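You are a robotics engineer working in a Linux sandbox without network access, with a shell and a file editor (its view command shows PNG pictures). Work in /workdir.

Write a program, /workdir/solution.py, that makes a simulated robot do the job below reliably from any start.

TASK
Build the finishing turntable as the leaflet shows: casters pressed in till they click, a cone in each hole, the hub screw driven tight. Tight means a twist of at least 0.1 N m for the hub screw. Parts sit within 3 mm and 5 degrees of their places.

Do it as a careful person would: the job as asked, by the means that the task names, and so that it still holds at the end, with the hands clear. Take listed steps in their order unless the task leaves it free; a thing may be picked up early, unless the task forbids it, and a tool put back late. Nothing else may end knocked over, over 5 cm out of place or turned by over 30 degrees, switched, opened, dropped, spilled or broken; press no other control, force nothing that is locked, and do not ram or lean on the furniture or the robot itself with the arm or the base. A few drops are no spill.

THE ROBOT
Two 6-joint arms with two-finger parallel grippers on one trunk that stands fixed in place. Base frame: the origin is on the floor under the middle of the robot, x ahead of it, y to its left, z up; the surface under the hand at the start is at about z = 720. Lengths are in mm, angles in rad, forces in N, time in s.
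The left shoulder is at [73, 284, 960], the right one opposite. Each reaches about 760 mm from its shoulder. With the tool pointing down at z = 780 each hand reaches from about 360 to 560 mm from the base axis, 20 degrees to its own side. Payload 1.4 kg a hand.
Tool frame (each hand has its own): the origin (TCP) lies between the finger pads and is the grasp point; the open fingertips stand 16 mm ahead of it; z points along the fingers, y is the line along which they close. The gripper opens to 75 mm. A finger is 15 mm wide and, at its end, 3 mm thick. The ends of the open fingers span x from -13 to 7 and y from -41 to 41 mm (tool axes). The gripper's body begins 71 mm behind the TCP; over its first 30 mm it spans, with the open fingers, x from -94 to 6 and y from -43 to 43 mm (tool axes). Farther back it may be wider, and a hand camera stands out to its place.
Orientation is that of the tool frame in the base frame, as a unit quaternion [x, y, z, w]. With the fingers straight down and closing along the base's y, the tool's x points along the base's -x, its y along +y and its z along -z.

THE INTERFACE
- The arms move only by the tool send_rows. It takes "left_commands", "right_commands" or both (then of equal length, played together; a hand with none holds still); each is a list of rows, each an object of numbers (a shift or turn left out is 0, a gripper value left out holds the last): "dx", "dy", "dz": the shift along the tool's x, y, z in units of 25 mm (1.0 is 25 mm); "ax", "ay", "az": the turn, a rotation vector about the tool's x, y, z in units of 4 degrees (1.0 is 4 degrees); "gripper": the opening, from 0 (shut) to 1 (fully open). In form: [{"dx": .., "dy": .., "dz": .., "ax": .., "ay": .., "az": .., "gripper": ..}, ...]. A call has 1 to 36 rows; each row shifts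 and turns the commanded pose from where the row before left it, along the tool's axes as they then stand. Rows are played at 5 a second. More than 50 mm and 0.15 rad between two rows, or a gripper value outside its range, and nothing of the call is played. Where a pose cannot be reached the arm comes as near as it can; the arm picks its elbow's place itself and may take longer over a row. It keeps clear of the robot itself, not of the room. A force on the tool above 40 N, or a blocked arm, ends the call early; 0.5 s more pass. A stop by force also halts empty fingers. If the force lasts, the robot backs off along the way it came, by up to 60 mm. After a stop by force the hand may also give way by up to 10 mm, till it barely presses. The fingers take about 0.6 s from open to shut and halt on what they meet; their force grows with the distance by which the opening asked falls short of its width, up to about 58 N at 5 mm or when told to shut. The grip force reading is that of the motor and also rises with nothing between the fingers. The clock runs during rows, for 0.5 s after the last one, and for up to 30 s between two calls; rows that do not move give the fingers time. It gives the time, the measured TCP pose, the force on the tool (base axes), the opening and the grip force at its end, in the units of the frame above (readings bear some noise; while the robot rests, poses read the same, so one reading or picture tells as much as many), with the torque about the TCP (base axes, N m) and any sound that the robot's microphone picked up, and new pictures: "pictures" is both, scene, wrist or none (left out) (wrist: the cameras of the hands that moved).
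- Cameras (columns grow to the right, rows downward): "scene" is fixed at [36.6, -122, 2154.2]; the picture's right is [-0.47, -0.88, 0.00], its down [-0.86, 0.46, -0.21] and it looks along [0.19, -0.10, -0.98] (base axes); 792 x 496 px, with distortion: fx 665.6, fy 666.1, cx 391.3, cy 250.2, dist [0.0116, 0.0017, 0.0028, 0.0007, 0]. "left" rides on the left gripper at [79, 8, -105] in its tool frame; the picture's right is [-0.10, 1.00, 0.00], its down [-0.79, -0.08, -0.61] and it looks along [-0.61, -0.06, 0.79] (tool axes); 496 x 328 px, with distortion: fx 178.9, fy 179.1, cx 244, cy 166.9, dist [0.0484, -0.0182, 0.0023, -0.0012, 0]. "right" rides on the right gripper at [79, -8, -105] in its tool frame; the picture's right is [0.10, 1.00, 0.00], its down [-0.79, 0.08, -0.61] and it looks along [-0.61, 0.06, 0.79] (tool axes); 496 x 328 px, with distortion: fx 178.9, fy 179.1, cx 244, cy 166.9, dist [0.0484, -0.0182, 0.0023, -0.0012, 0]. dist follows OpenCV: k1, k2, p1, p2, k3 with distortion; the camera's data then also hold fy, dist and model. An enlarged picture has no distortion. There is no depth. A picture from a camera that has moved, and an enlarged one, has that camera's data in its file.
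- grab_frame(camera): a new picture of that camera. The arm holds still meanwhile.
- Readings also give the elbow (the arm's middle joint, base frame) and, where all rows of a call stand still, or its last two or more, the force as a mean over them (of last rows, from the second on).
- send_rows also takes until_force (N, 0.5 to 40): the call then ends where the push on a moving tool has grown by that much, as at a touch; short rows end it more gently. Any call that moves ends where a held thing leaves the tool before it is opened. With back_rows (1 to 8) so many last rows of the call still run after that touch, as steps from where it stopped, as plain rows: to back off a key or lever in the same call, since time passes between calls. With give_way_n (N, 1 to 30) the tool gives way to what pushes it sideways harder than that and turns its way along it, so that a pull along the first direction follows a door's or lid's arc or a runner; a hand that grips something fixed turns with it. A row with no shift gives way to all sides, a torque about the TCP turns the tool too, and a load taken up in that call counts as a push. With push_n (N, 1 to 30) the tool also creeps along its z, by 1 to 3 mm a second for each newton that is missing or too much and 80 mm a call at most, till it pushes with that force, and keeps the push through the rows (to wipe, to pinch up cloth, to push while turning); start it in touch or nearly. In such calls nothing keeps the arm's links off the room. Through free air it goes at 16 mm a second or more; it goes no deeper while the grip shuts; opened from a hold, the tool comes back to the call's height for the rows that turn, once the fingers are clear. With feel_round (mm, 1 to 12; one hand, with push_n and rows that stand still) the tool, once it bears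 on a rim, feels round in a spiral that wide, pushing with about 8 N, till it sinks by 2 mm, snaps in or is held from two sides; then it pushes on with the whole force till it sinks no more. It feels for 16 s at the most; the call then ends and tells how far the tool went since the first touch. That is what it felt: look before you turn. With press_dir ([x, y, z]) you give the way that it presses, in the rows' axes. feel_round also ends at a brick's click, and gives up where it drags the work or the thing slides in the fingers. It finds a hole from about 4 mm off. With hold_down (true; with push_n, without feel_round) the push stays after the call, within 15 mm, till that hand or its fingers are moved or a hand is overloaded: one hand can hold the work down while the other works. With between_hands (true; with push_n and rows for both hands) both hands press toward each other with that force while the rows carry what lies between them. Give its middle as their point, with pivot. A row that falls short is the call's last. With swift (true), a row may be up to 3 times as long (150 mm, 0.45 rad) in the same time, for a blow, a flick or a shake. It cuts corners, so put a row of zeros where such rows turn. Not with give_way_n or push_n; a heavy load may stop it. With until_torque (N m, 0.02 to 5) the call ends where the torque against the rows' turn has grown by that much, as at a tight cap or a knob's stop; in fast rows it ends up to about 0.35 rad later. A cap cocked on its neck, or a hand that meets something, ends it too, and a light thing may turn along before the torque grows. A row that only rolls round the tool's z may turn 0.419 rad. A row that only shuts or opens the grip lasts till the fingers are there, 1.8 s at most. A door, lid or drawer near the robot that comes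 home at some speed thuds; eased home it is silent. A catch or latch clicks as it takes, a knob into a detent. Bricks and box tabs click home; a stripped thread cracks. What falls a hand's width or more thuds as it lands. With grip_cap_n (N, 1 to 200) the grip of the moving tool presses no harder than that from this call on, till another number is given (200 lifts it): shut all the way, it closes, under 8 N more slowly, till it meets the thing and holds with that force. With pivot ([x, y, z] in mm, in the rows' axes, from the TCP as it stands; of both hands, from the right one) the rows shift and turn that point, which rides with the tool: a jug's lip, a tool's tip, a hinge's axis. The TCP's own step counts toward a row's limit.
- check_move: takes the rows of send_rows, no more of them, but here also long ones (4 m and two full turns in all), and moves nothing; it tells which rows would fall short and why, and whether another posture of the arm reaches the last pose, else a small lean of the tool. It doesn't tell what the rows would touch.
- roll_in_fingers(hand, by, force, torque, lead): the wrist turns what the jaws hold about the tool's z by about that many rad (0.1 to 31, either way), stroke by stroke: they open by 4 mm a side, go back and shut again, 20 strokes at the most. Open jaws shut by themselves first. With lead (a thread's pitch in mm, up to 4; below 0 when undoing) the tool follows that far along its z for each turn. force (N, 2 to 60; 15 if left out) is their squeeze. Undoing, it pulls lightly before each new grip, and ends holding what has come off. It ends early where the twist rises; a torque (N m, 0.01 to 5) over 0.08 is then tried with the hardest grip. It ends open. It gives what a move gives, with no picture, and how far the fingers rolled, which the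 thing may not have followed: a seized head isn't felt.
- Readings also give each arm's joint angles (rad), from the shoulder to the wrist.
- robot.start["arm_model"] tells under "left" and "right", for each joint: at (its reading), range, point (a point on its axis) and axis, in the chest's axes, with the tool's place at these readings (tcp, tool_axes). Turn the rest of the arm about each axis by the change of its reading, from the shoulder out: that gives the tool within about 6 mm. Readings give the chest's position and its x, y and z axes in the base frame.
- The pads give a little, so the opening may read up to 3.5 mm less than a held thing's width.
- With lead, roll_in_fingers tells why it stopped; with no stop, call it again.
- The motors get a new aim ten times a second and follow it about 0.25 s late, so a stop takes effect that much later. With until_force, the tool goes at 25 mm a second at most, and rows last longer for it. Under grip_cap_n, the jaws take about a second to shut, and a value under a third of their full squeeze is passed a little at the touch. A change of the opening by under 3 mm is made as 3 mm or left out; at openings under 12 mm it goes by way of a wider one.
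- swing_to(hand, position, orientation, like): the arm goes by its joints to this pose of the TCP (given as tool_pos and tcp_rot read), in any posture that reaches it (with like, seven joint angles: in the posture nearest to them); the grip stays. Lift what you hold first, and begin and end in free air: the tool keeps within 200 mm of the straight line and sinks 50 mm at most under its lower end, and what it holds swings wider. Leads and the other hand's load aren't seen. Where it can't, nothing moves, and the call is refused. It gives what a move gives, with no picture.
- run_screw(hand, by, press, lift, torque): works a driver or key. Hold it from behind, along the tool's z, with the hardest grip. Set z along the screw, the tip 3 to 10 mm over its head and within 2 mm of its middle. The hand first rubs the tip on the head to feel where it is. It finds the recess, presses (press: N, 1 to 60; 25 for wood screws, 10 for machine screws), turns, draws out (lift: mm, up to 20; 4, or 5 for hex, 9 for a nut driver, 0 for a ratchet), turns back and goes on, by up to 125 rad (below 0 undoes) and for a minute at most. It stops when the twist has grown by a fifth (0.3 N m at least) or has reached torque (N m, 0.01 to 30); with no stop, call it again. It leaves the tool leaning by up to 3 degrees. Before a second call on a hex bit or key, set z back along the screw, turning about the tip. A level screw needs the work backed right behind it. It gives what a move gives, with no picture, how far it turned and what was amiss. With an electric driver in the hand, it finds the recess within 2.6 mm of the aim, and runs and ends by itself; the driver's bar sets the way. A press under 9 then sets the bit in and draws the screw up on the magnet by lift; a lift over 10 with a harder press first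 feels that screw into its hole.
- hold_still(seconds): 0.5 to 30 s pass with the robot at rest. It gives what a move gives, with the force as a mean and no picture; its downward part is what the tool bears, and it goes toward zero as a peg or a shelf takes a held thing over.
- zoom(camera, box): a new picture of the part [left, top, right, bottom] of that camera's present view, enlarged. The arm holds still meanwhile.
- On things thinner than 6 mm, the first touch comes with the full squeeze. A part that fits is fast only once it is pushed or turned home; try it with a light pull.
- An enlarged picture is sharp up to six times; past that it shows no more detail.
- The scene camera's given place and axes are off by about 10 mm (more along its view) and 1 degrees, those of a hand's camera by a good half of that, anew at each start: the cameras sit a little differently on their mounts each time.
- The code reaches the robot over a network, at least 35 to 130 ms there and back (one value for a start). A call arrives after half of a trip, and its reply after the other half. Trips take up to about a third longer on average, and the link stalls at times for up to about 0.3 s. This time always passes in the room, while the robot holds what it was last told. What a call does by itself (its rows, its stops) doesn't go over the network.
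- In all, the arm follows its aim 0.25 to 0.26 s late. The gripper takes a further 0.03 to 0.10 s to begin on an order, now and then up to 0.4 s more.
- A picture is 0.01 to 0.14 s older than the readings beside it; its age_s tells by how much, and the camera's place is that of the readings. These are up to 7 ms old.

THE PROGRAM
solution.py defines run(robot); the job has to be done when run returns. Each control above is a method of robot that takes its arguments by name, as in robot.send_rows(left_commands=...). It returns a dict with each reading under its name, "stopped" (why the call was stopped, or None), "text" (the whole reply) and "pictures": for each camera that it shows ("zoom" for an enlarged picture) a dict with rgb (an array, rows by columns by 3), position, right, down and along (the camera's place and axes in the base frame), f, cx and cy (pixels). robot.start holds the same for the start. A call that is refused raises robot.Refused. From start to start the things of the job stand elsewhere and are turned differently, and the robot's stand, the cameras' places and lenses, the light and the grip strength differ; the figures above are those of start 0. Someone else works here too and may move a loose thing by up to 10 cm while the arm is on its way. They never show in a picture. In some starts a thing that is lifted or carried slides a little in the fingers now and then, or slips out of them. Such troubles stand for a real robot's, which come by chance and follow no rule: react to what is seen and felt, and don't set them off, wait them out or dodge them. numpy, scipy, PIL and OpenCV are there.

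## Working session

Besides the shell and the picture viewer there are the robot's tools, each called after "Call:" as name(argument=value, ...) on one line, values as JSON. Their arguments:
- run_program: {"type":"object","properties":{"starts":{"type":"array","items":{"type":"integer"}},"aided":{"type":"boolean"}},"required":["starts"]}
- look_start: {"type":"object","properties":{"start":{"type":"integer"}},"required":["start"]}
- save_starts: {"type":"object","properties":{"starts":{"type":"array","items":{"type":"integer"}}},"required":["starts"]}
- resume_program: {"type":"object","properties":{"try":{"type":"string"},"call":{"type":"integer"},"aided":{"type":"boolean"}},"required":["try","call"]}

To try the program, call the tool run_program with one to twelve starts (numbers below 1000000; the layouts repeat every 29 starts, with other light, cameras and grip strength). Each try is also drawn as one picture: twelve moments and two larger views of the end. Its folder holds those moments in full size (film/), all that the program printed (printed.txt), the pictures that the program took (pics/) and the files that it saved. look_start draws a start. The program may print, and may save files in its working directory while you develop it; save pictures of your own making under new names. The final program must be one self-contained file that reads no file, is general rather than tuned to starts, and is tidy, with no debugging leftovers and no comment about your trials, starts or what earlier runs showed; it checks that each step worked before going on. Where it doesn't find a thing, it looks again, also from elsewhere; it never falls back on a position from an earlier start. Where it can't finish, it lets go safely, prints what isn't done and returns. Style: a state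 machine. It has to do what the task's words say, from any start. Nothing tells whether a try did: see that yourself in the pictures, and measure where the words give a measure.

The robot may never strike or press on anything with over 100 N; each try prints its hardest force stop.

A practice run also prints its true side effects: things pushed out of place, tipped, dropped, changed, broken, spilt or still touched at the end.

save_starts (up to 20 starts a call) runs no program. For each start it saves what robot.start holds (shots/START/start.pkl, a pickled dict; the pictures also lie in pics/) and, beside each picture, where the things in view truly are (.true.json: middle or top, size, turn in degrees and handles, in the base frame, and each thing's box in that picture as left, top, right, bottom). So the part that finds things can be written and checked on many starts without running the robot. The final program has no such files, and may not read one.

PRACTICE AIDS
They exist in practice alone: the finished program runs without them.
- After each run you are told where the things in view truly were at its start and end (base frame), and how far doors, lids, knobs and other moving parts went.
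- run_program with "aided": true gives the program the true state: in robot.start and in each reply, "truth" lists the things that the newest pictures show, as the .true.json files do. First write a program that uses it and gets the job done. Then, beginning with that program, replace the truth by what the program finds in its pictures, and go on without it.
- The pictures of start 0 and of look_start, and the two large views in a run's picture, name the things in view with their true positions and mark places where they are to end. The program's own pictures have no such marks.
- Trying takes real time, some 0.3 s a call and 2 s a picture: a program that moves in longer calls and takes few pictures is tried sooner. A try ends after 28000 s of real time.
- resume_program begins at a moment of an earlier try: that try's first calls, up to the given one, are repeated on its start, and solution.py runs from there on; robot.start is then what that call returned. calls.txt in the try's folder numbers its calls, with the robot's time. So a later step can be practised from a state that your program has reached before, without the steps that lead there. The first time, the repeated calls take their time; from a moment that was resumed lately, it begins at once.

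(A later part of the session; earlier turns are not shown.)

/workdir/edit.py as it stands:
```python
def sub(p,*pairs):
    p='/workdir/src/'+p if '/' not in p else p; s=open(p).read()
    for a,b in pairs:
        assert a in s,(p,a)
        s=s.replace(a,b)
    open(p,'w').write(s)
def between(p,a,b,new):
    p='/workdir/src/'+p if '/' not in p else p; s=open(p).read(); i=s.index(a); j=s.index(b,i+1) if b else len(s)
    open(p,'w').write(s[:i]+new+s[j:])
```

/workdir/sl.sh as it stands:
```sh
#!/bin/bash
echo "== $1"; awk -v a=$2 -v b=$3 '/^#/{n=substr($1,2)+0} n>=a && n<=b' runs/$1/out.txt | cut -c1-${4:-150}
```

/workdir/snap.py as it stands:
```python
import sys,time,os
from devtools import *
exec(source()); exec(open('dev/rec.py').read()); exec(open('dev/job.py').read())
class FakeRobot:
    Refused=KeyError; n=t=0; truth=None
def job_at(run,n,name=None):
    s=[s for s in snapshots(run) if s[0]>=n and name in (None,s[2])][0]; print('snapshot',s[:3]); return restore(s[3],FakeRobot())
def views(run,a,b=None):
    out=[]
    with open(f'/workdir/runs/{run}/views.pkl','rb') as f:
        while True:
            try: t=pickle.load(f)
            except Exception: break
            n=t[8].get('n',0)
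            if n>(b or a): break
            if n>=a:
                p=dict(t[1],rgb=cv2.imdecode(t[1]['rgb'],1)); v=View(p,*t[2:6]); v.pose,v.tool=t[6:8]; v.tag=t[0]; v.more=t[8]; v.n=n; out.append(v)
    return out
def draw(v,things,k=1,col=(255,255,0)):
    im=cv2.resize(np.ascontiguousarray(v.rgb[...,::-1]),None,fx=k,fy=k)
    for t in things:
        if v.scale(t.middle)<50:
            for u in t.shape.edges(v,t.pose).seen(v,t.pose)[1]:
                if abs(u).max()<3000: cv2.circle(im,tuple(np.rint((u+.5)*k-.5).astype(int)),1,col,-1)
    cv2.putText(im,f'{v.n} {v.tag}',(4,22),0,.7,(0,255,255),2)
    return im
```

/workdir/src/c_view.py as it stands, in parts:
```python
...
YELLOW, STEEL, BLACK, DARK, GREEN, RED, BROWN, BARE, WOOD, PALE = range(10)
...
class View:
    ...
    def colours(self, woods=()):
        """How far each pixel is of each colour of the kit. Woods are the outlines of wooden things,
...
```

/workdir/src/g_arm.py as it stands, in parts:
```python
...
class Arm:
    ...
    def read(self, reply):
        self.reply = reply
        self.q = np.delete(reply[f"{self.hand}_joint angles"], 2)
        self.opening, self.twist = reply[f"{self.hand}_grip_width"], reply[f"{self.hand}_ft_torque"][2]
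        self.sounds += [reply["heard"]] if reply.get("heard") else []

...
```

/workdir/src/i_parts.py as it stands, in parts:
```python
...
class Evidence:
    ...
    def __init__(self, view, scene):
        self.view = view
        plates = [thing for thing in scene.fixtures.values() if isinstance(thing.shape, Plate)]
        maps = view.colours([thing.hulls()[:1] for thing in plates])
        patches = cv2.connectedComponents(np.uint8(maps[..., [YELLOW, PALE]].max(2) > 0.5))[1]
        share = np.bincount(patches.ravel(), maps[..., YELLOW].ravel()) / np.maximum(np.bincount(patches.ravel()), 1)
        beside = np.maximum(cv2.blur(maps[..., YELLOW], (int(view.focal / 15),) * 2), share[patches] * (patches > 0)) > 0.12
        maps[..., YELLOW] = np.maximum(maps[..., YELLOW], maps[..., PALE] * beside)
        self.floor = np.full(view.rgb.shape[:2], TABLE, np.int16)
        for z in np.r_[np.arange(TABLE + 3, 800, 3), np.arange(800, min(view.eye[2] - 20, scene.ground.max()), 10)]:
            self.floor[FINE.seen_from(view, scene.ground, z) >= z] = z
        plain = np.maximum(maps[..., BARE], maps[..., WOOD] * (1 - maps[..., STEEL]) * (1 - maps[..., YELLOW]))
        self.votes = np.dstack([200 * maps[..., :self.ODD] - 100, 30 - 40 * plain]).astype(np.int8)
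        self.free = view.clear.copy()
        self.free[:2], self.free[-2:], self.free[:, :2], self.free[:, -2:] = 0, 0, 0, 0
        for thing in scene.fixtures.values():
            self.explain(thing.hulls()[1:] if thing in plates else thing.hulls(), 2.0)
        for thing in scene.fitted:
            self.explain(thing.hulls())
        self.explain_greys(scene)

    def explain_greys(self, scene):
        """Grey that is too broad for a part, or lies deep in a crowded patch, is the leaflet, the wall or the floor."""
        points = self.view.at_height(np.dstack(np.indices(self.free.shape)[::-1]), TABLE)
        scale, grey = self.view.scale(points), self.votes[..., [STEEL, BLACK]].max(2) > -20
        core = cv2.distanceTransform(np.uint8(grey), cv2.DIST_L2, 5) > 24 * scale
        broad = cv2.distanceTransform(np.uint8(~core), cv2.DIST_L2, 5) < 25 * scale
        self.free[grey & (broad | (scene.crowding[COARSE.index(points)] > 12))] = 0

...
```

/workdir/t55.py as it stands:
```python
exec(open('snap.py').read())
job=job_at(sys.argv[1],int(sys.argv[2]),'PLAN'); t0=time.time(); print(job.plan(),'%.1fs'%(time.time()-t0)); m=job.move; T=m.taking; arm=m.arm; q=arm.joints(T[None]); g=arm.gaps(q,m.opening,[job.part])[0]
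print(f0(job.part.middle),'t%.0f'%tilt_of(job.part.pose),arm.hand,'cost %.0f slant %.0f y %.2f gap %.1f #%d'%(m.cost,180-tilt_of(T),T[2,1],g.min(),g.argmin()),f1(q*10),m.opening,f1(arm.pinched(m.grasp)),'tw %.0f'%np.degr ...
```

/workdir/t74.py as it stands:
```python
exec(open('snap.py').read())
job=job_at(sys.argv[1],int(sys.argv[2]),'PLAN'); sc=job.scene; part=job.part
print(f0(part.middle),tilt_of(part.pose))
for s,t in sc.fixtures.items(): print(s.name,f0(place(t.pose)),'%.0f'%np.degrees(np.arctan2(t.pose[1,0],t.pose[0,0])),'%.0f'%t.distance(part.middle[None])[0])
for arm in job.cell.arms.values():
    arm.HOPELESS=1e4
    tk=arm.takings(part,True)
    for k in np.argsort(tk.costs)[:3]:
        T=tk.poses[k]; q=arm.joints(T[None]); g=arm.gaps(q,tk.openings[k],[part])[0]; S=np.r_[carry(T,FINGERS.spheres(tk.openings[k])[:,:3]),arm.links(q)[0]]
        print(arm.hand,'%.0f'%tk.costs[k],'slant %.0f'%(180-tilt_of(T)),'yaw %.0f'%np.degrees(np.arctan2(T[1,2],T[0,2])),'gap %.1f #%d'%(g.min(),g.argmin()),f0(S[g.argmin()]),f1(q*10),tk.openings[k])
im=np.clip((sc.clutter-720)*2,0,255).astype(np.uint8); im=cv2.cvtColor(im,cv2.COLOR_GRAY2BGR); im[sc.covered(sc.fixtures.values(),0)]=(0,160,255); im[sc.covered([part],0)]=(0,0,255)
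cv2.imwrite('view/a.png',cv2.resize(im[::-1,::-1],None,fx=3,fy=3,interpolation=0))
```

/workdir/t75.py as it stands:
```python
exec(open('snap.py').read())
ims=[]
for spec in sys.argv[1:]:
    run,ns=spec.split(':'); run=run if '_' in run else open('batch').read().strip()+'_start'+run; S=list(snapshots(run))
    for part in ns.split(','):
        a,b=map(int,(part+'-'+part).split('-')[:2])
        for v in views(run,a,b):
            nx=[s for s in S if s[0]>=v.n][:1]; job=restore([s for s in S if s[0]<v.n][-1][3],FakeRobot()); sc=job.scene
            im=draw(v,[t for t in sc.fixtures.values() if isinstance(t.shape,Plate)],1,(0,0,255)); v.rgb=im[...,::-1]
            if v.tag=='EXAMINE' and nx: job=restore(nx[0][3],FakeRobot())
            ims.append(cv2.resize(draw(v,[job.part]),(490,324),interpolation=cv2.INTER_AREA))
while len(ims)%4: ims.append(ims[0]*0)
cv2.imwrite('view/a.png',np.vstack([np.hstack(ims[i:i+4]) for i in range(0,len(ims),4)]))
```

View /workdir/view/a.png

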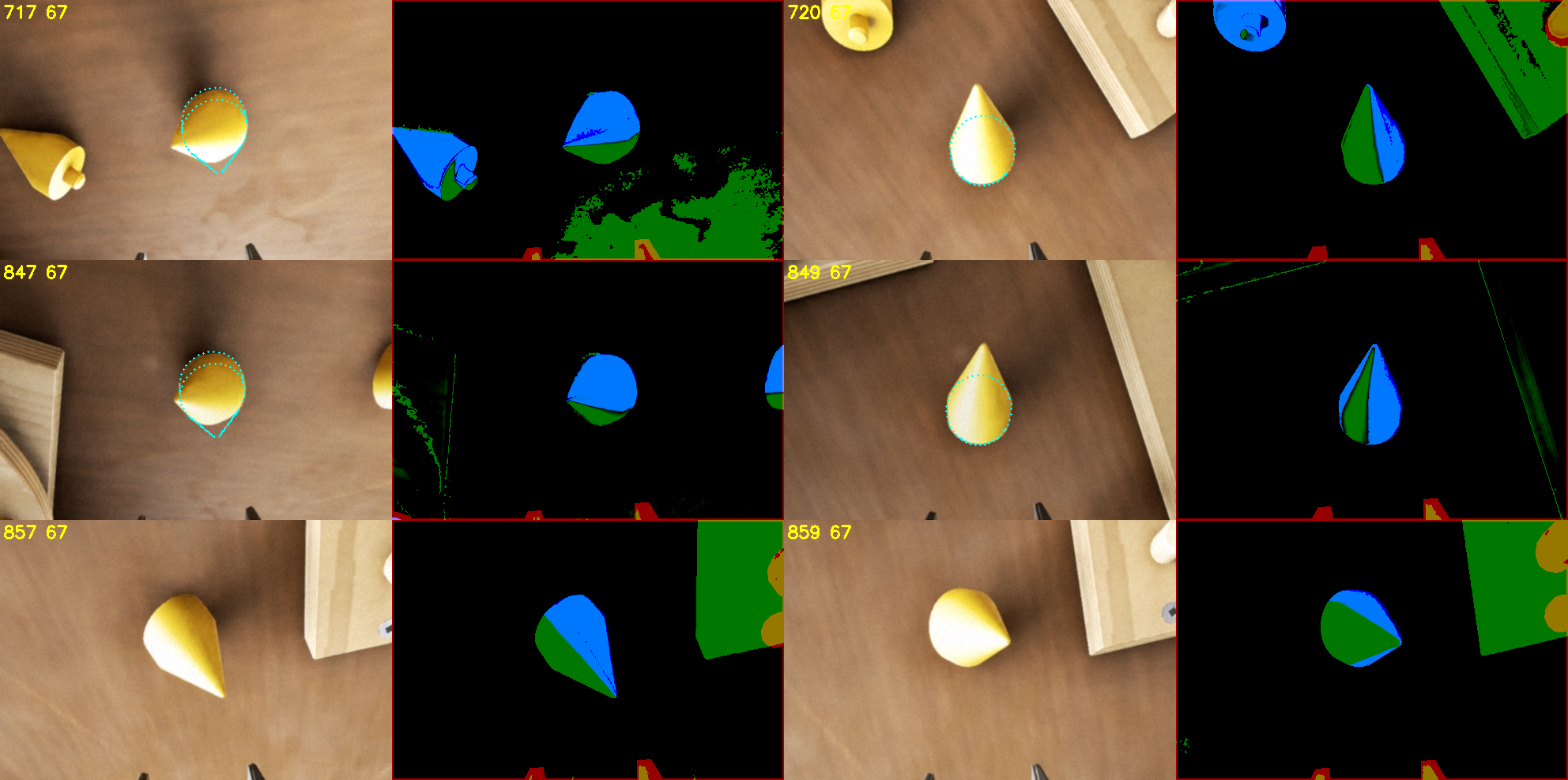

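```bash
cd /workdir && grep -n "def colours" -B3 -A48 src/c_view.py; grep -n "PALE" src/*.py | cut -c1-160; python - <<'EOF'
exec(open('snap.py').read())
for n in (720,849,859):
    v=views('036_start67',n)[0]; h,w=v.rgb.shape[:2]
    r=int(h*0.58) if n!=859 else int(h*0.43)
    print(n,[tuple(v.smooth[r,c].astype(int)) for c in range(int(w*.38),int(w*.6),7)]); m=v.colours(); print('  Y',np.round(m[r,int(w*.38):int(w*.6):7,YELLOW],1),'P',np.round(m[r,int(w*.38):int(w*.6):7,PALE],1))
EOF
```

```text
71-            cv2.fillConvexPoly(mask, cv2.convexHull(np.round(uv * 8).astype(np.int32)), value, shift=3)
72-        return mask
73-
74:    def colours(self, woods=()):
75-        """How far each pixel is of each colour of the kit. Woods are the outlines of wooden things,
76-        on which a grey or a pale yellow must be purer to count."""
77-        red, green, blue = np.moveaxis(self.smooth, -1, 0)
78-        warmth, richness = (red - blue) / (red + blue + 14), (green - blue) / (green + blue + 14)
79-        limit, least = np.full((2,) + warmth.shape, 0.15, np.float32)
80-        for hulls in woods:
81-            inside = cv2.dilate(self.paint(self.blank(), hulls), np.ones((5, 5))) > 0
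82-            if inside.sum() > 50:
83-                limit[inside] = np.clip(0.5 * np.median(warmth[inside]), 0.03, 0.15)
84-                least[inside] = np.clip(np.median(richness[inside]) + 0.08, 0.15, 0.3)
85-        grey = ramp(warmth - limit, 0.04, -0.04) * ramp((green - red) / (green + red + 14), 0.16, 0.10)
86-        brown = (warmth > 0.13) & (warmth < 0.62) & (green > 0.53 * red - 2) & (green < 0.88 * red)
87-        plain = brown & (warmth > 0.2) & (green < 0.8 * red)
88-        table = float(np.percentile(red[plain], 35)) if plain.sum() > 500 else 60.0
89-        yellow = ramp(richness, 0.36, 0.52) * ramp(green / (red + 1) + 0.6 * np.maximum(richness - 0.5, 0), 0.52, 0.62)
90-        maps = {YELLOW: yellow * ramp(green / (red + 1), 1.2, 1.05),
91-                STEEL: grey * ramp(green / table, 0.6, 1.2),
92-                BLACK: grey * ramp(green / table, 2.4, 1.5) * ramp(green / table, 0.08, 0.2),
93-                DARK: ramp(red / table, 1.0, 0.5),
94-                GREEN: ramp((green - red) / (green + red + 14), 0.12, 0.25) * ramp((green - blue) / (green + blue + 14), 0.08, 0.18),
95-                RED: (red > 2.8 * np.maximum(green, blue)) & (red > 0.9 * table + 10),
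96-                BROWN: brown & ((warmth < 0.5) | (red < 2.0 * table)),
97-                BARE: brown & (warmth > 0.17) & (green < 0.84 * red) & (red < 2.0 * table),
98-                WOOD: (warmth > 0.04) & (warmth < 0.55) & (green > 0.62 * red) & (red > 1.7 * table),
99-                PALE: ramp(richness - least, 0, 0.06) * ramp(abs(green / (red + 1) - 0.95), 0.15, 0.1)}
100-        return np.dstack([maps[key] for key in sorted(maps)]).astype(np.float32)
101-
102-    def alone(self):
103-        """The same picture in its camera's own frame, with nothing masked."""
104-        other = copy.copy(self)
105-        other.pose, other.clear = np.eye(4), np.ones_like(self.clear)
106-        return other
107-
108-    def from_frame(self, T):
109-        """The same picture with its camera placed in the axes of a pose."""
110-        other = copy.copy(self)
111-        other.pose = inverse(T) @ self.pose
112-        return other
113-
114-    def without(self, hulls):
115-        """The same picture with these outlines masked."""
116-        other = copy.copy(self)
117-        other.clear = self.paint(self.clear.copy(), [hull for hull in hulls if self.scale(hull).max() < 50], 0)
118-        return other
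119-
120-    def without_yellow(self):
121-        other = copy.copy(self)
122-        other.clear = self.clear * cv2.erode((self.colours()[..., YELLOW] < 0.5).astype(np.uint8), np.ones((5, 5)))
src/c_view.py:3:YELLOW, STEEL, BLACK, DARK, GREEN, RED, BROWN, BARE, WOOD, PALE = range(10)
src/c_view.py:99:                PALE: ramp(richness - least, 0, 0.06) * ramp(abs(green / (red + 1) - 0.95), 0.15, 0.1)}
src/i_parts.py:12:        patches = cv2.connectedComponents(np.uint8(maps[..., [YELLOW, PALE]].max(2) > 0.5))[1]
src/i_parts.py:15:        maps[..., YELLOW] = np.maximum(maps[..., YELLOW], maps[..., PALE] * beside)
720 [(np.int64(153), np.int64(110), np.int64(77)), (np.int64(151), np.int64(106), np.int64(73)), (np.int64(144), np.int64(99), np.int64(66)), (np.int64(158), np.int64(124), np.int64(82)), (np.int64(254), np.int64(254), np.int64(232)), (np.int64(254), np.int64(254), np.int64(252)), (np.int64(253), np.int64(253), np.int64(253)), (np.int64(254), np.int64(254), np.int64(254)), (np.int64(254), np.int64(254), np.int64(233)), (np.int64(253), np.int64(251), np.int64(194)), (np.int64(253), np.int64(244), np.int64(135)), (np.int64(251), np.int64(228), np.int64(76)), (np.int64(235), np.int64(203), np.int64(55)), (np.int64(215), np.int64(176), np.int64(39)), (np.int64(205), np.int64(157), np.int64(38)), (np.int64(109), np.int64(75), np.int64(40))]
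  Y [0.  0.  0.  0.  0.  0.  0.  0.  0.  0.  0.  0.7 1.  1.  1.  0. ] P [0.  0.  0.  0.  0.  0.  0.  0.  0.  0.  1.  1.  1.  0.3 0.  0. ]
849 [(np.int64(106), np.int64(69), np.int64(43)), (np.int64(99), np.int64(65), np.int64(38)), (np.int64(95), np.int64(61), np.int64(36)), (np.int64(238), np.int64(225), np.int64(145)), (np.int64(241), np.int64(233), np.int64(191)), (np.int64(242), np.int64(236), np.int64(215)), (np.int64(241), np.int64(237), np.int64(221)), (np.int64(237), np.int64(232), np.int64(198)), (np.int64(242), np.int64(230), np.int64(148)), (np.int64(237), np.int64(218), np.int64(101)), (np.int64(230), np.int64(206), np.int64(66)), (np.int64(216), np.int64(186), np.int64(53)), (np.int64(197), np.int64(159), np.int64(35)), (np.int64(187), np.int64(144), np.int64(31)), (np.int64(157), np.int64(117), np.int64(47)), (np.int64(84), np.int64(59), np.int64(40))]
  Y [0.  0.  0.  0.  0.  0.  0.  0.  0.  0.  0.8 1.  1.  1.  0.2 0. ] P [0.  0.  0.  1.  0.  0.  0.  0.  1.  1.  1.  1.  0.1 0.  0.  0. ]
859 [(np.int64(254), np.int64(253), np.int64(244)), (np.int64(254), np.int64(252), np.int64(251)), (np.int64(253), np.int64(251), np.int64(249)), (np.int64(254), np.int64(254), np.int64(253)), (np.int64(252), np.int64(251), np.int64(250)), (np.int64(254), np.int64(253), np.int64(254)), (np.int64(254), np.int64(251), np.int64(250)), (np.int64(254), np.int64(254), np.int64(252)), (np.int64(254), np.int64(252), np.int64(248)), (np.int64(254), np.int64(254), np.int64(245)), (np.int64(254), np.int64(251), np.int64(228)), (np.int64(254), np.int64(249), np.int64(194)), (np.int64(247), np.int64(226), np.int64(95)), (np.int64(201), np.int64(157), np.int64(39)), (np.int64(75), np.int64(48), np.int64(24)), (np.int64(80), np.int64(52), np.int64(33))]
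  Y [0.  0.  0.  0.  0.  0.  0.  0.  0.  0.  0.  0.  0.2 1.  0.  0. ] P [0. 0. 0. 0. 0. 0. 0. 0. 0. 0. 0. 0. 1. 0. 0. 0.]
```

```bash
cd /workdir && cat > e2.py <<'EOF'
from edit import *
sub('c_view.py',
 ('WOOD, PALE = range(10)','WOOD, PALE, GLARE = range(11)'),
 ('on which a grey or a pale yellow must be purer to count."""','on which a grey or a pale yellow must be purer to count, and a glare brighter."""'),
 ('''        limit, least = np.full((2,) + warmth.shape, 0.15, np.float32)
''','''        limit, least, glaring = (np.full(warmth.shape, value, np.float32) for value in (0.15, 0.15, 190))
'''),
 ('''0.08, 0.15, 0.3)
''','''0.08, 0.15, 0.3)
                glaring[inside] = max(np.median(green[inside]) + 25, 190)
'''),
 ('''0.15, 0.1)}''','''0.15, 0.1),
                GLARE: (green > glaring) & (green > 0.945 * red) & (blue < green + 6)}'''))
between('i_parts.py','''        patches = cv2.connectedComponents(np.uint8(maps[..., [YELLOW, PALE]]''','''        self.floor = np.full(''','''        self.add_washed_out(maps)
''')
sub('i_parts.py',('''    def explain_greys(self, scene):''','''    def add_washed_out(self, maps):
        """Count as yellow what is pale or glaring in one patch with enough of it, and what is pale close beside it."""
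        for washed, close in ((PALE, cv2.blur(maps[..., YELLOW], (int(self.view.focal / 15),) * 2)), (GLARE, 0)):
            patches = cv2.connectedComponents(np.uint8(maps[..., [YELLOW, washed]].max(2) > 0.5))[1]
            share = np.bincount(patches.ravel(), maps[..., YELLOW].ravel()) / np.maximum(np.bincount(patches.ravel()), 1)
            beside = np.maximum(close, share[patches] * (patches > 0)) > 0.12
            maps[..., YELLOW] = np.maximum(maps[..., YELLOW], maps[..., washed] * beside)

    def explain_greys(self, scene):'''))
EOF
python e2.py; python t42.py 036_start67:714 036_start67:844 036_start67:855 2>&1 | cut -c1-170; cat t41.py | head -40; cat sum41.py
```

```text
036_start67:714 cone (471 136 740) t41 [([471.0, 139.0, 740.0], 36)] crowded False
  seed (477 143 732) False -> (471 139 742) t38 h-139 gain 615 edge 30 a0.81 ['(587 745)', '(583 674)']
  seed (474 140 732) False -> (472 138 742) t38 h-120 gain 788 edge 185 a1.03 ['(596 745)', '(609 697)']
036_start67:844 cone (479 68 739) t41 [([479.0, 71.0, 740.0], 36)] crowded False
  seed (483 76 732) False -> (478 73 741) t38 h-150 gain 571 edge 8 a0.76 ['(568 741)', '(558 659)']
  seed (481 73 732) False -> (480 71 741) t38 h-120 gain 806 edge 208 a1.07 ['(675 745)', '(522 676)']
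036_start67:855 cone (462 167 731) t115 [([463.0, 163.0, 740.0], 36)] crowded False
  seed (466 163 732) False -> (463 163 741) t38 h135 gain 770 edge 144 a0.99 ['(601 693)', '(652 770)']
  seed (467 159 732) False -> (463 163 741) t38 h135 gain 767 edge 144 a0.99 ['(594 693)', '(651 769)']
exec(open('snap.py').read())
import re
from t35 import calls
# re-run every EXAMINE of some runs and compare with the truth
def cases(run):
    S=list(snapshots(run)); C=dict(calls(run)); V=[v for v in views(run,60,9999) if v.tag=='EXAMINE']
    for s,nx in zip(S,S[1:]):
        vs=[v for v in V if s[0]<v.n<=nx[0]]
        if s[2]=='EXAMINE' and vs: yield s,vs,C[vs[-1].n][2].get('truth') or []
if __name__=='__main__':
  ims=[]; tot=bad=0
  for run in sys.argv[1].split(','):
    run=run if '_' in run else '031_start'+run; off=None
    for s,vs,T in cases(run):
        job=restore(s[3],FakeRobot()); part=job.part; sc=job.scene
        if off is None: off=place(sc.fixtures[BASE].pose)[:2]-next(t for n,c in calls(run) for t in c[2].get('truth') or [] if t['name']=='turntable base')['centre'][:2]
        if part.shape is PLATTER or len(sys.argv)>2 and not re.search(sys.argv[2],part.shape.name): continue
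        if len(vs)==1 and not os.environ.get('ALL') or part.middle[2]>770: continue
        for v in vs: job.cell.calibration.locate(v)
        T=[t for t in T if NAMES.get(t['name']) is part.shape and length(t['centre'][:2]+off-part.middle[:2])<35]
        found=[g for g in find_parts(sc,[Evidence(v,sc) for v in vs],job.wanted,part.middle,60,0.36) if g.shape is part.shape]
        g=min(found,key=lambda g:length(g.middle-part.middle),default=None); tot+=1
        if os.environ.get('ALL'): print(run,s[0],len(vs),part.shape.name,g and 't%.0f a%.2f s%.2f'%(tilt_of(g.pose),g.agreement,0),[t['tilt'] for t in T])
        if part.shape is SCREW: print(run,s[0],'screw',g and '%.2f'%g.agreement); continue
        t=min(T,key=lambda t:length(t['centre'][:2]+off-(g or part).middle[:2]),default=None)
        fold=lambda x:min(x,180-x) if part.shape is SLEEVE else x
        ok=(t is None and (g is None or length(g.middle-part.middle)>30)) or (t and g and abs(fold(tilt_of(g.pose))-fold(t['tilt']))<8 and g.agreement>.3)
        if not ok:
            bad+=1; print(run,s[0],part.shape.name,g and 't%.0f a%.2f s%.2f'%(tilt_of(g.pose),g.agreement,0),t and (t['centre'],t['tilt']))
            for v in vs: v.tag=run[9:]; ims.append(cv2.resize(draw(v,found),(392,260)))
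  print(tot,bad); ims=ims[:25]
  while len(ims)%5: ims.append(ims[0]*0)
  if ims: cv2.imwrite('view/a.png',np.vstack([np.hstack(ims[i:i+5]) for i in range(0,len(ims),5)]))
import sys,re,collections
d=collections.defaultdict(list)
for l in sys.stdin:
    m=re.match(r'(\S+) (\d+) (\d) (\w+) t(\d+) a(\S+) s(\S+) (.*)',l)
    if m: d[m[4],m[3],m[8]!='[]'].append((float(m[7]),float(m[6])))
    elif 'screw 0' not in l and 'screw 1' not in l: print(l.rstrip())
for k,v in sorted(d.items()): print(k,len(v),'support',sorted(x[0] for x in v)[:9],'agree',sorted(x[1] for x in v)[:5])
```

```bash
cd /workdir && ./sl.sh 036_start69 860 948 130 | grep -v "CHOOSE\|RECOVER\|PLAN" | head -48; ./sl.sh 036_start71 870 990 130 | grep -v "CHOOSE\|RECOVER\|PLAN" | head -60
```

```text
== 036_start69
#862 1355s cpu149 EXAMINE screw 1
    found 0s screw(315 12 724)t81 a0.94 
    plan 1s left cost 36.8 seat(507 103 782) t0 slant 37/45 open 17.8
#867 1366s cpu151 TAKE screw 1
    reloc (0.6 1.8 -0.6)
TAKE: the left arm was stopped: row 3 (row 3: the arm would meet the robot's body; short by 6.0 mm and 0.0 rad)
#879 1386s cpu152 EXAMINE screw 1
    found 0s screw(315 11 725)t81 a0.65 
    plan 1s right cost 26.9 seat(507 103 782) t0 slant 37/45 open 17.8
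#884 1397s cpu155 TAKE screw 1
    reloc (-2.4 1.4 -1.2)
TAKE: the right arm was stopped: row 1 (row 1: the arm would meet the robot's body; short by 3.0 mm and 0.017 rad)
#895 1420s cpu156 EXAMINE screw 1
    found 0s screw(315 12 725)t81 a0.78 
    plan 1s right cost 40.4 seat(507 103 782) t0 slant 37/45 open 17.8
#900 1438s cpu159 TAKE screw 1
    reloc (0.3 1.3 -0.5)
TAKE: the right arm was stopped: row 1 (row 1: the arm would meet the robot's body; short by 5.0 mm and 0.017 rad)
#911 1462s cpu160 EXAMINE screw 1
    found 0s screw(315 12 727)t81 a1.02 
    plan 1s left cost 27.8 seat(507 103 782) t0 slant 37/45 open 24.8
#916 1481s cpu163 TAKE screw 1
    reloc (-1.4 0.7 -0.2)
TAKE: the left arm was stopped: row 2 (row 2: the arm would meet the robot's body; short by 3.0 mm and 0.0 rad)
#926 1498s cpu165 EXAMINE screw 1
    found 0s screw(315 12 726)t81 a1.04 
    plan 1s left cost 45.3 seat(507 103 782) t0 slant 37/45 open 17.8
#930 1508s cpu168 TAKE screw 1
    reloc (-0.3 0.2 0.2)
TAKE: the left arm was stopped: row 2 (row 2: the arm would meet the robot's body; short by 4.0 mm and 0.0 rad)
#940 1526s cpu170 EXAMINE screw 1
    found 0s screw(314 13 724)t81 a0.72 
    plan 1s right cost 49.8 TABLE(365 69 723) t81 slant 1/1 open 24.8
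#945 1536s cpu172 TAKE screw 1
    reloc (1.6 1.5 0.6)
    reloc (-0.4 -0.3 0.6)
    steer 4 (-2.0 -1.1 -5.0) -> (-0.6 1.2 -0.3)  J3 1.56
    grip 9.4
== 036_start71
#873 1426s cpu189 EXAMINE screw 1
    found 1s screw(337 352 724)t81 a1.09 
    plan 0s left cost 16.1 seat(469 88 783) t0 slant 31/50 open 24.8
#877 1436s cpu190 TAKE screw 1
    reloc (0.2 0.3 -0.0)
    reloc (0.0 0.8 -0.4)
    steer 5 (1.9 0.7 -11.0) -> (2.2 0.6 -11.0)  J3 1.36
TAKE: the fingers don't get round the screw
#892 1458s cpu191 EXAMINE screw 1
    found 1s 
#898 1467s cpu192 EXAMINE screw 1
    found 1s screw(339 353 725)t81 a1.05 
    plan 1s left cost 25.4 seat(469 88 783) t0 slant 36/45 open 24.8
#903 1479s cpu194 TAKE screw 1
    reloc (-1.0 -0.3 -0.3)
    reloc (0.2 -0.2 -0.6)
    steer 5 (3.4 1.0 -10.7) -> (2.9 1.0 -11.5)  J3 1.21
TAKE: the fingers don't get round the screw
#918 1504s cpu195 EXAMINE screw 1
    found 1s screw(337 353 722)t81 a0.66 
    plan 1s left cost 61.2 TABLE(480 358 723) t81 slant 1/1 open 24.8
#922 1512s cpu197 TAKE screw 1
    reloc (2.5 -0.3 0.4)
    reloc (0.7 0.5 0.4)
    steer 5 (4.5 0.0 -17.3) -> (5.2 0.7 -16.6)  J3 1.96
TAKE: the fingers don't get round the screw
#937 1534s cpu197 EXAMINE screw 1
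    found 1s screw(338 353 725)t81 a0.59 
    plan 1s left cost 43.0 seat(469 88 783) t0 slant 26/55 open 24.8
#941 1544s cpu200 TAKE screw 1
    reloc (-1.5 -0.5 0.0)
    reloc (0.6 0.5 -0.4)
    steer 5 (2.0 0.6 -11.4) -> (1.8 1.2 -11.2)  J3 1.46
TAKE: the fingers don't get round the screw
#956 1567s cpu201 EXAMINE screw 1
    found 0s screw(338 352 725)t81 a0.84 
    plan 1s left cost 56.5 seat(469 88 783) t0 slant 21/60 open 24.8
#960 1576s cpu203 TAKE screw 1
    reloc (-1.1 0.7 -0.2)
    reloc (0.6 -0.2 -0.4)
    steer 5 (1.9 0.4 -12.9) -> (1.6 0.2 -12.2)  J3 1.57
TAKE: the fingers don't get round the screw
#975 1597s cpu203 EXAMINE screw 1
    found 1s screw(338 352 724)t81 a0.58 
    plan 1s left cost 67.3 TABLE(480 358 723) t81 slant 14/14 open 24.8
#979 1605s cpu205 TAKE screw 1
    reloc (1.6 1.4 0.5)
    reloc (-1.0 0.2 -0.3)
    steer 1 (-1.0 0.5 -4.0) -> (0.4 0.8 0.5)  J3 2.28
    grip 9.4
#987 1620s cpu206 CARRY screw 1
    held 0.52 (0.1 -0.1 11.9) lean -93.5 -0.1 h 17.0 w 9.4
    plan 1s left cost 38.5 TABLE(480 358 723) t81 slant 13/12 open 9.4
#989 1626s cpu207 SET_DOWN screw 1
```

```bash
cd /workdir && python t75.py 71:876-882 71:898-908; python t55.py 036_start71 877; python t74.py 036_start71 877 | tail -8 | head -2;  python t75.py 71:876-882 71:898-908
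```

```text
snapshot (877, 1436.1, 'PLAN')
State.TAKE 0.3s
(337 352 724) t81 left cost 16 slant 31 y 0.00 gap 0.7 #0 (-0.2 11.2 13.7 12.8 16.9 -4.1) 24.8 (-2.4 0.0 13.9) tw 0 <__main__.Seat object at 0x7f9454df1250> (457 93 807)
hub tray (298 296 720) 1 12
platter (469 88 755) -116 205
```

View /workdir/view/a.png

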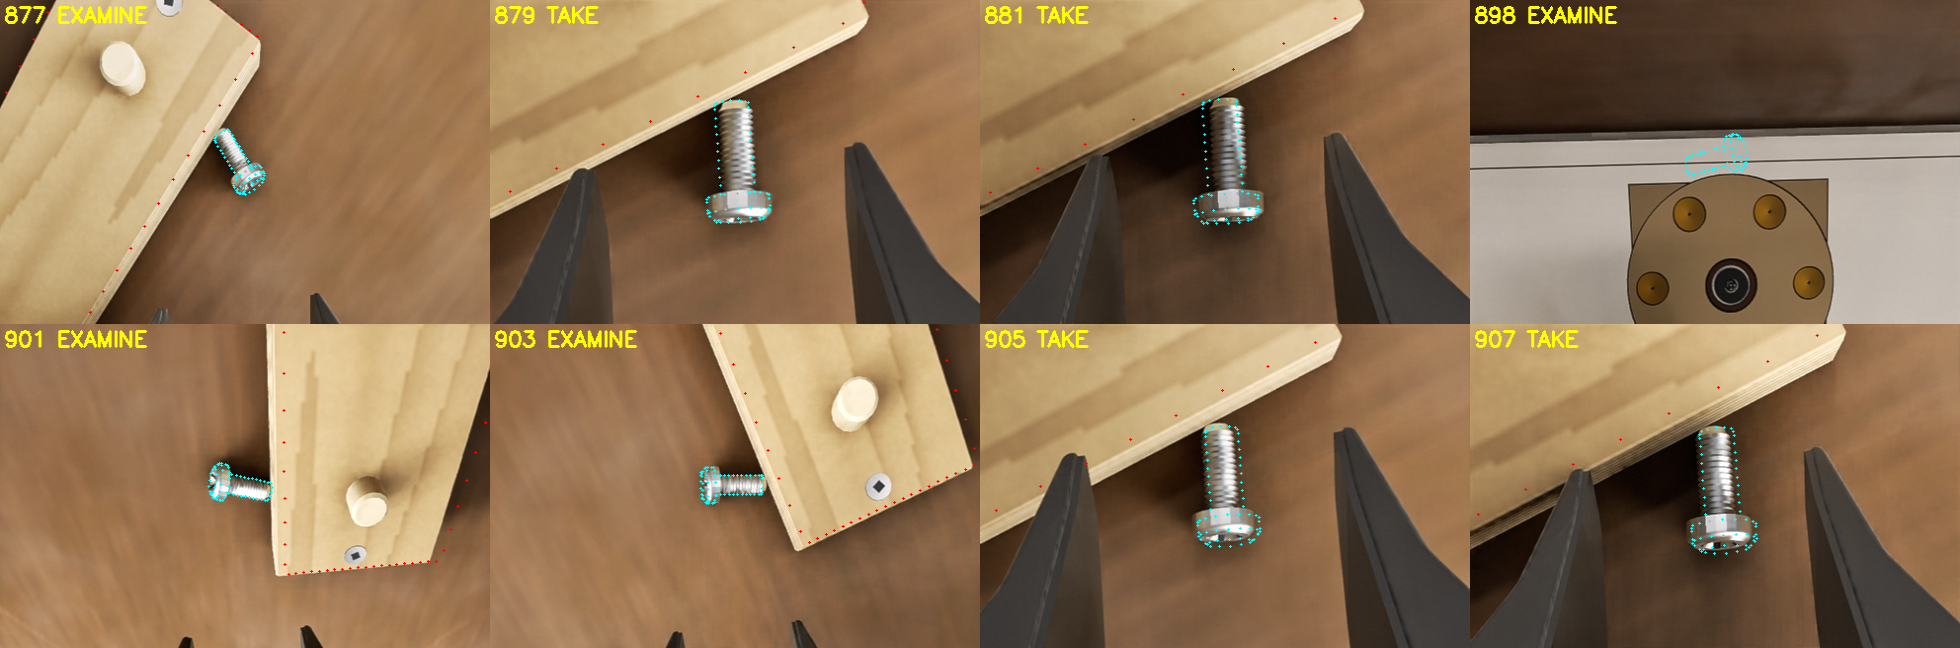

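```bash
cd /workdir && f(){ ./sl.sh $1 $2 $3 140 | grep -v "CHOOSE\|RECOVER\|PLAN\|EXAMINE\| TAKE "; }; f 036_start66 570 586; f 036_start67 763 779; f 036_start70 403 420; f 036_start71 420 436; f 036_start73 60 76; f 036_start78 846 862; f 036_start79 498 515; f 036_start70 648 720 | head -30; f 036_start66 853 872
```

```text
== 036_start66
    found 0s cone(665 -259 743)t0 a0.99 T(663 -256 743)t0
    plan 0s right cost 7.1 seat(440 171 760) t0 slant 35/35 open 42.0
    reloc (-0.9 0.2 0.4)
    reloc (1.1 1.0 -2.0)
    steer 5 (-0.3 -0.5 -9.8) -> (-2.7 -0.9 -6.8)  J3 0.91
TAKE: the fingers don't get round the cone
== 036_start67
    plan 0s right cost 10.6 seat(487 -47 759) t0 slant 30/30 open 35.0
    reloc (-0.9 1.3 0.6)
    reloc (0.4 -0.4 0.0)
    steer 5 (0.5 -0.1 -6.4) -> (-2.0 -0.8 -6.3)  J3 0.81
TAKE: the fingers don't get round the cone
== 036_start70
    plate platter 0.97 sight 0.99 (-0.1 5.4 -1.6 0.3) #408
    plan 0s left cost 3.8 seat(442 -125 755) t0 slant 30/30 open 58.0
    plate platter 0.91 sight 0.91 (0.1 1.5 -0.6 -0.7) #411
    plate platter 0.88 sight 0.88 (-0.0 0.4 -0.4 -0.1) #413
    steer 5 (-0.0 0.1 -6.0) -> (-3.9 1.4 -2.9)  J3 1.75
TAKE: the fingers don't get round the platter
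== 036_start71
    found 0s cone(457 -291 745)t0 a0.71 T(441 -292 743)t0
    plan 0s right cost 7.0 seat(503 150 759) t0 slant 40/40 open 42.0
    reloc (0.3 -2.2 -0.1)
    reloc (-1.3 1.6 -1.1)
    steer 5 (-10.9 8.2 -5.5) -> (-3.4 4.6 -2.0)  J3 2.34
TAKE: the fingers don't get round the cone
== 036_start73
    found 1s caster(213 -152 733)t0 a1.36 T(218 -155 732)t0; washer(200 -143 737)t90 a0.40 T(297 100 724)t0
    plan 0s left cost 19.2 seat(499 51 731) t0 slant 45/45 open 36.0
    reloc (3.2 -0.7 -2.7)
    reloc (0.6 0.7 -0.7)
    steer 5 (0.4 0.7 -5.6) -> (-1.9 2.9 -5.6)  J3 0.76
TAKE: the fingers don't get round the caster
== 036_start78
    found 0s screw(385 369 726)t81 a0.76 
    plan 0s left cost 10.7 seat(535 25 783) t0 slant 36/45 open 24.8
    reloc (-1.4 0.6 0.1)
    reloc (-0.0 0.8 0.3)
    steer 5 (-1.3 0.5 -11.9) -> (-1.7 0.2 -11.0)  J3 1.16
TAKE: the fingers don't get round the screw
== 036_start79
    found 1s sleeve(411 71 730)t90 a1.08 T(419 70 729)t90
    plan 0s right cost 10.7 seat(478 -75 741) t0 slant 50/40 open 34.0
    reloc (1.1 1.2 -1.3)
    reloc (5.8 3.4 -1.1)
TAKE: the right arm was stopped: stopped in row 3 (right hand): the force on the tool passed its limit at 40 N (the readings are from after 
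== 036_start70
#649 1059s cpu131 CHECK cone 4
    plate platter 0.72 sight 0.82 (1.0 -1.4 -0.2 -0.2) #650
    found 1s cone(378 -388 731)t115 a1.02 T(381 -386 730)t115
    plan 2s right cost 16.5 TABLE(397 -472 723) t41 slant 45/29 open 42.0
    reloc (-0.6 0.0 1.1)
    reloc None
TAKE: the cone isn't under the hand
    found 0s cone(379 -388 731)t115 a1.04 T(381 -386 730)t115
    plan 1s right cost 26.2 TABLE(397 -472 723) t41 slant 46/29 open 42.0
    reloc (-0.3 -0.1 1.7)
    reloc None
TAKE: the cone isn't under the hand
    found 0s cone(379 -389 730)t115 a0.96 T(381 -386 730)t115
    plan 2s right cost 29.3 TABLE(397 -472 723) t41 slant 51/29 open 42.0
    reloc (-1.5 0.3 1.7)
    reloc None
TAKE: the cone isn't under the hand
    found 1s cone(379 -388 732)t115 a0.96 T(381 -386 730)t115
    plan 1s right cost 36.4 TABLE(394 -498 740) t115 slant 11/0 open 42.0
    reloc (-0.9 0.3 0.8)
    reloc (0.1 -0.3 -0.2)
    steer 5 (-1.1 -0.7 -4.8) -> (-1.4 -0.4 -0.5)  J3 1.85
    grip 26.8
#708 1181s cpu145 CARRY cone 3
    held 0.75 (-0.1 0.1 11.3) lean 113.9 0.1 h 14.7 w 26.8
    plan 1s right cost 27.2 TABLE(394 -498 740) t115 slant 11/1 open 26.8
#710 1187s cpu147 SET_DOWN cone 3
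    found 0s cone(382 -482 731)t115 a0.95 T(385 -479 730)t115
    plan 2s right cost 22.1 TABLE(397 -472 723) t41 slant 45/29 open 42.0
== 036_start66
    found 0s 
    plan 0s None
    plan 0s right cost 61.8 seat(499 134 783) t0 slant 31/51 open 35.400000000000006
    reloc (-1.9 5.2 0.3)
    reloc (-0.4 -0.0 -0.2)
    steer 5 (1.4 -0.7 -2.5) -> (0.7 -0.6 -1.9)  J3 2.39
TAKE: the fingers shut to 0.0 mm on the screw
```

```bash
cd /workdir && python t75.py 66:577-578 67:771-772 70:411-412 71:427-428 73:67-68 78:853-854 79:504-507 70:656-656 66:862-863
```

```text
(no output)
```

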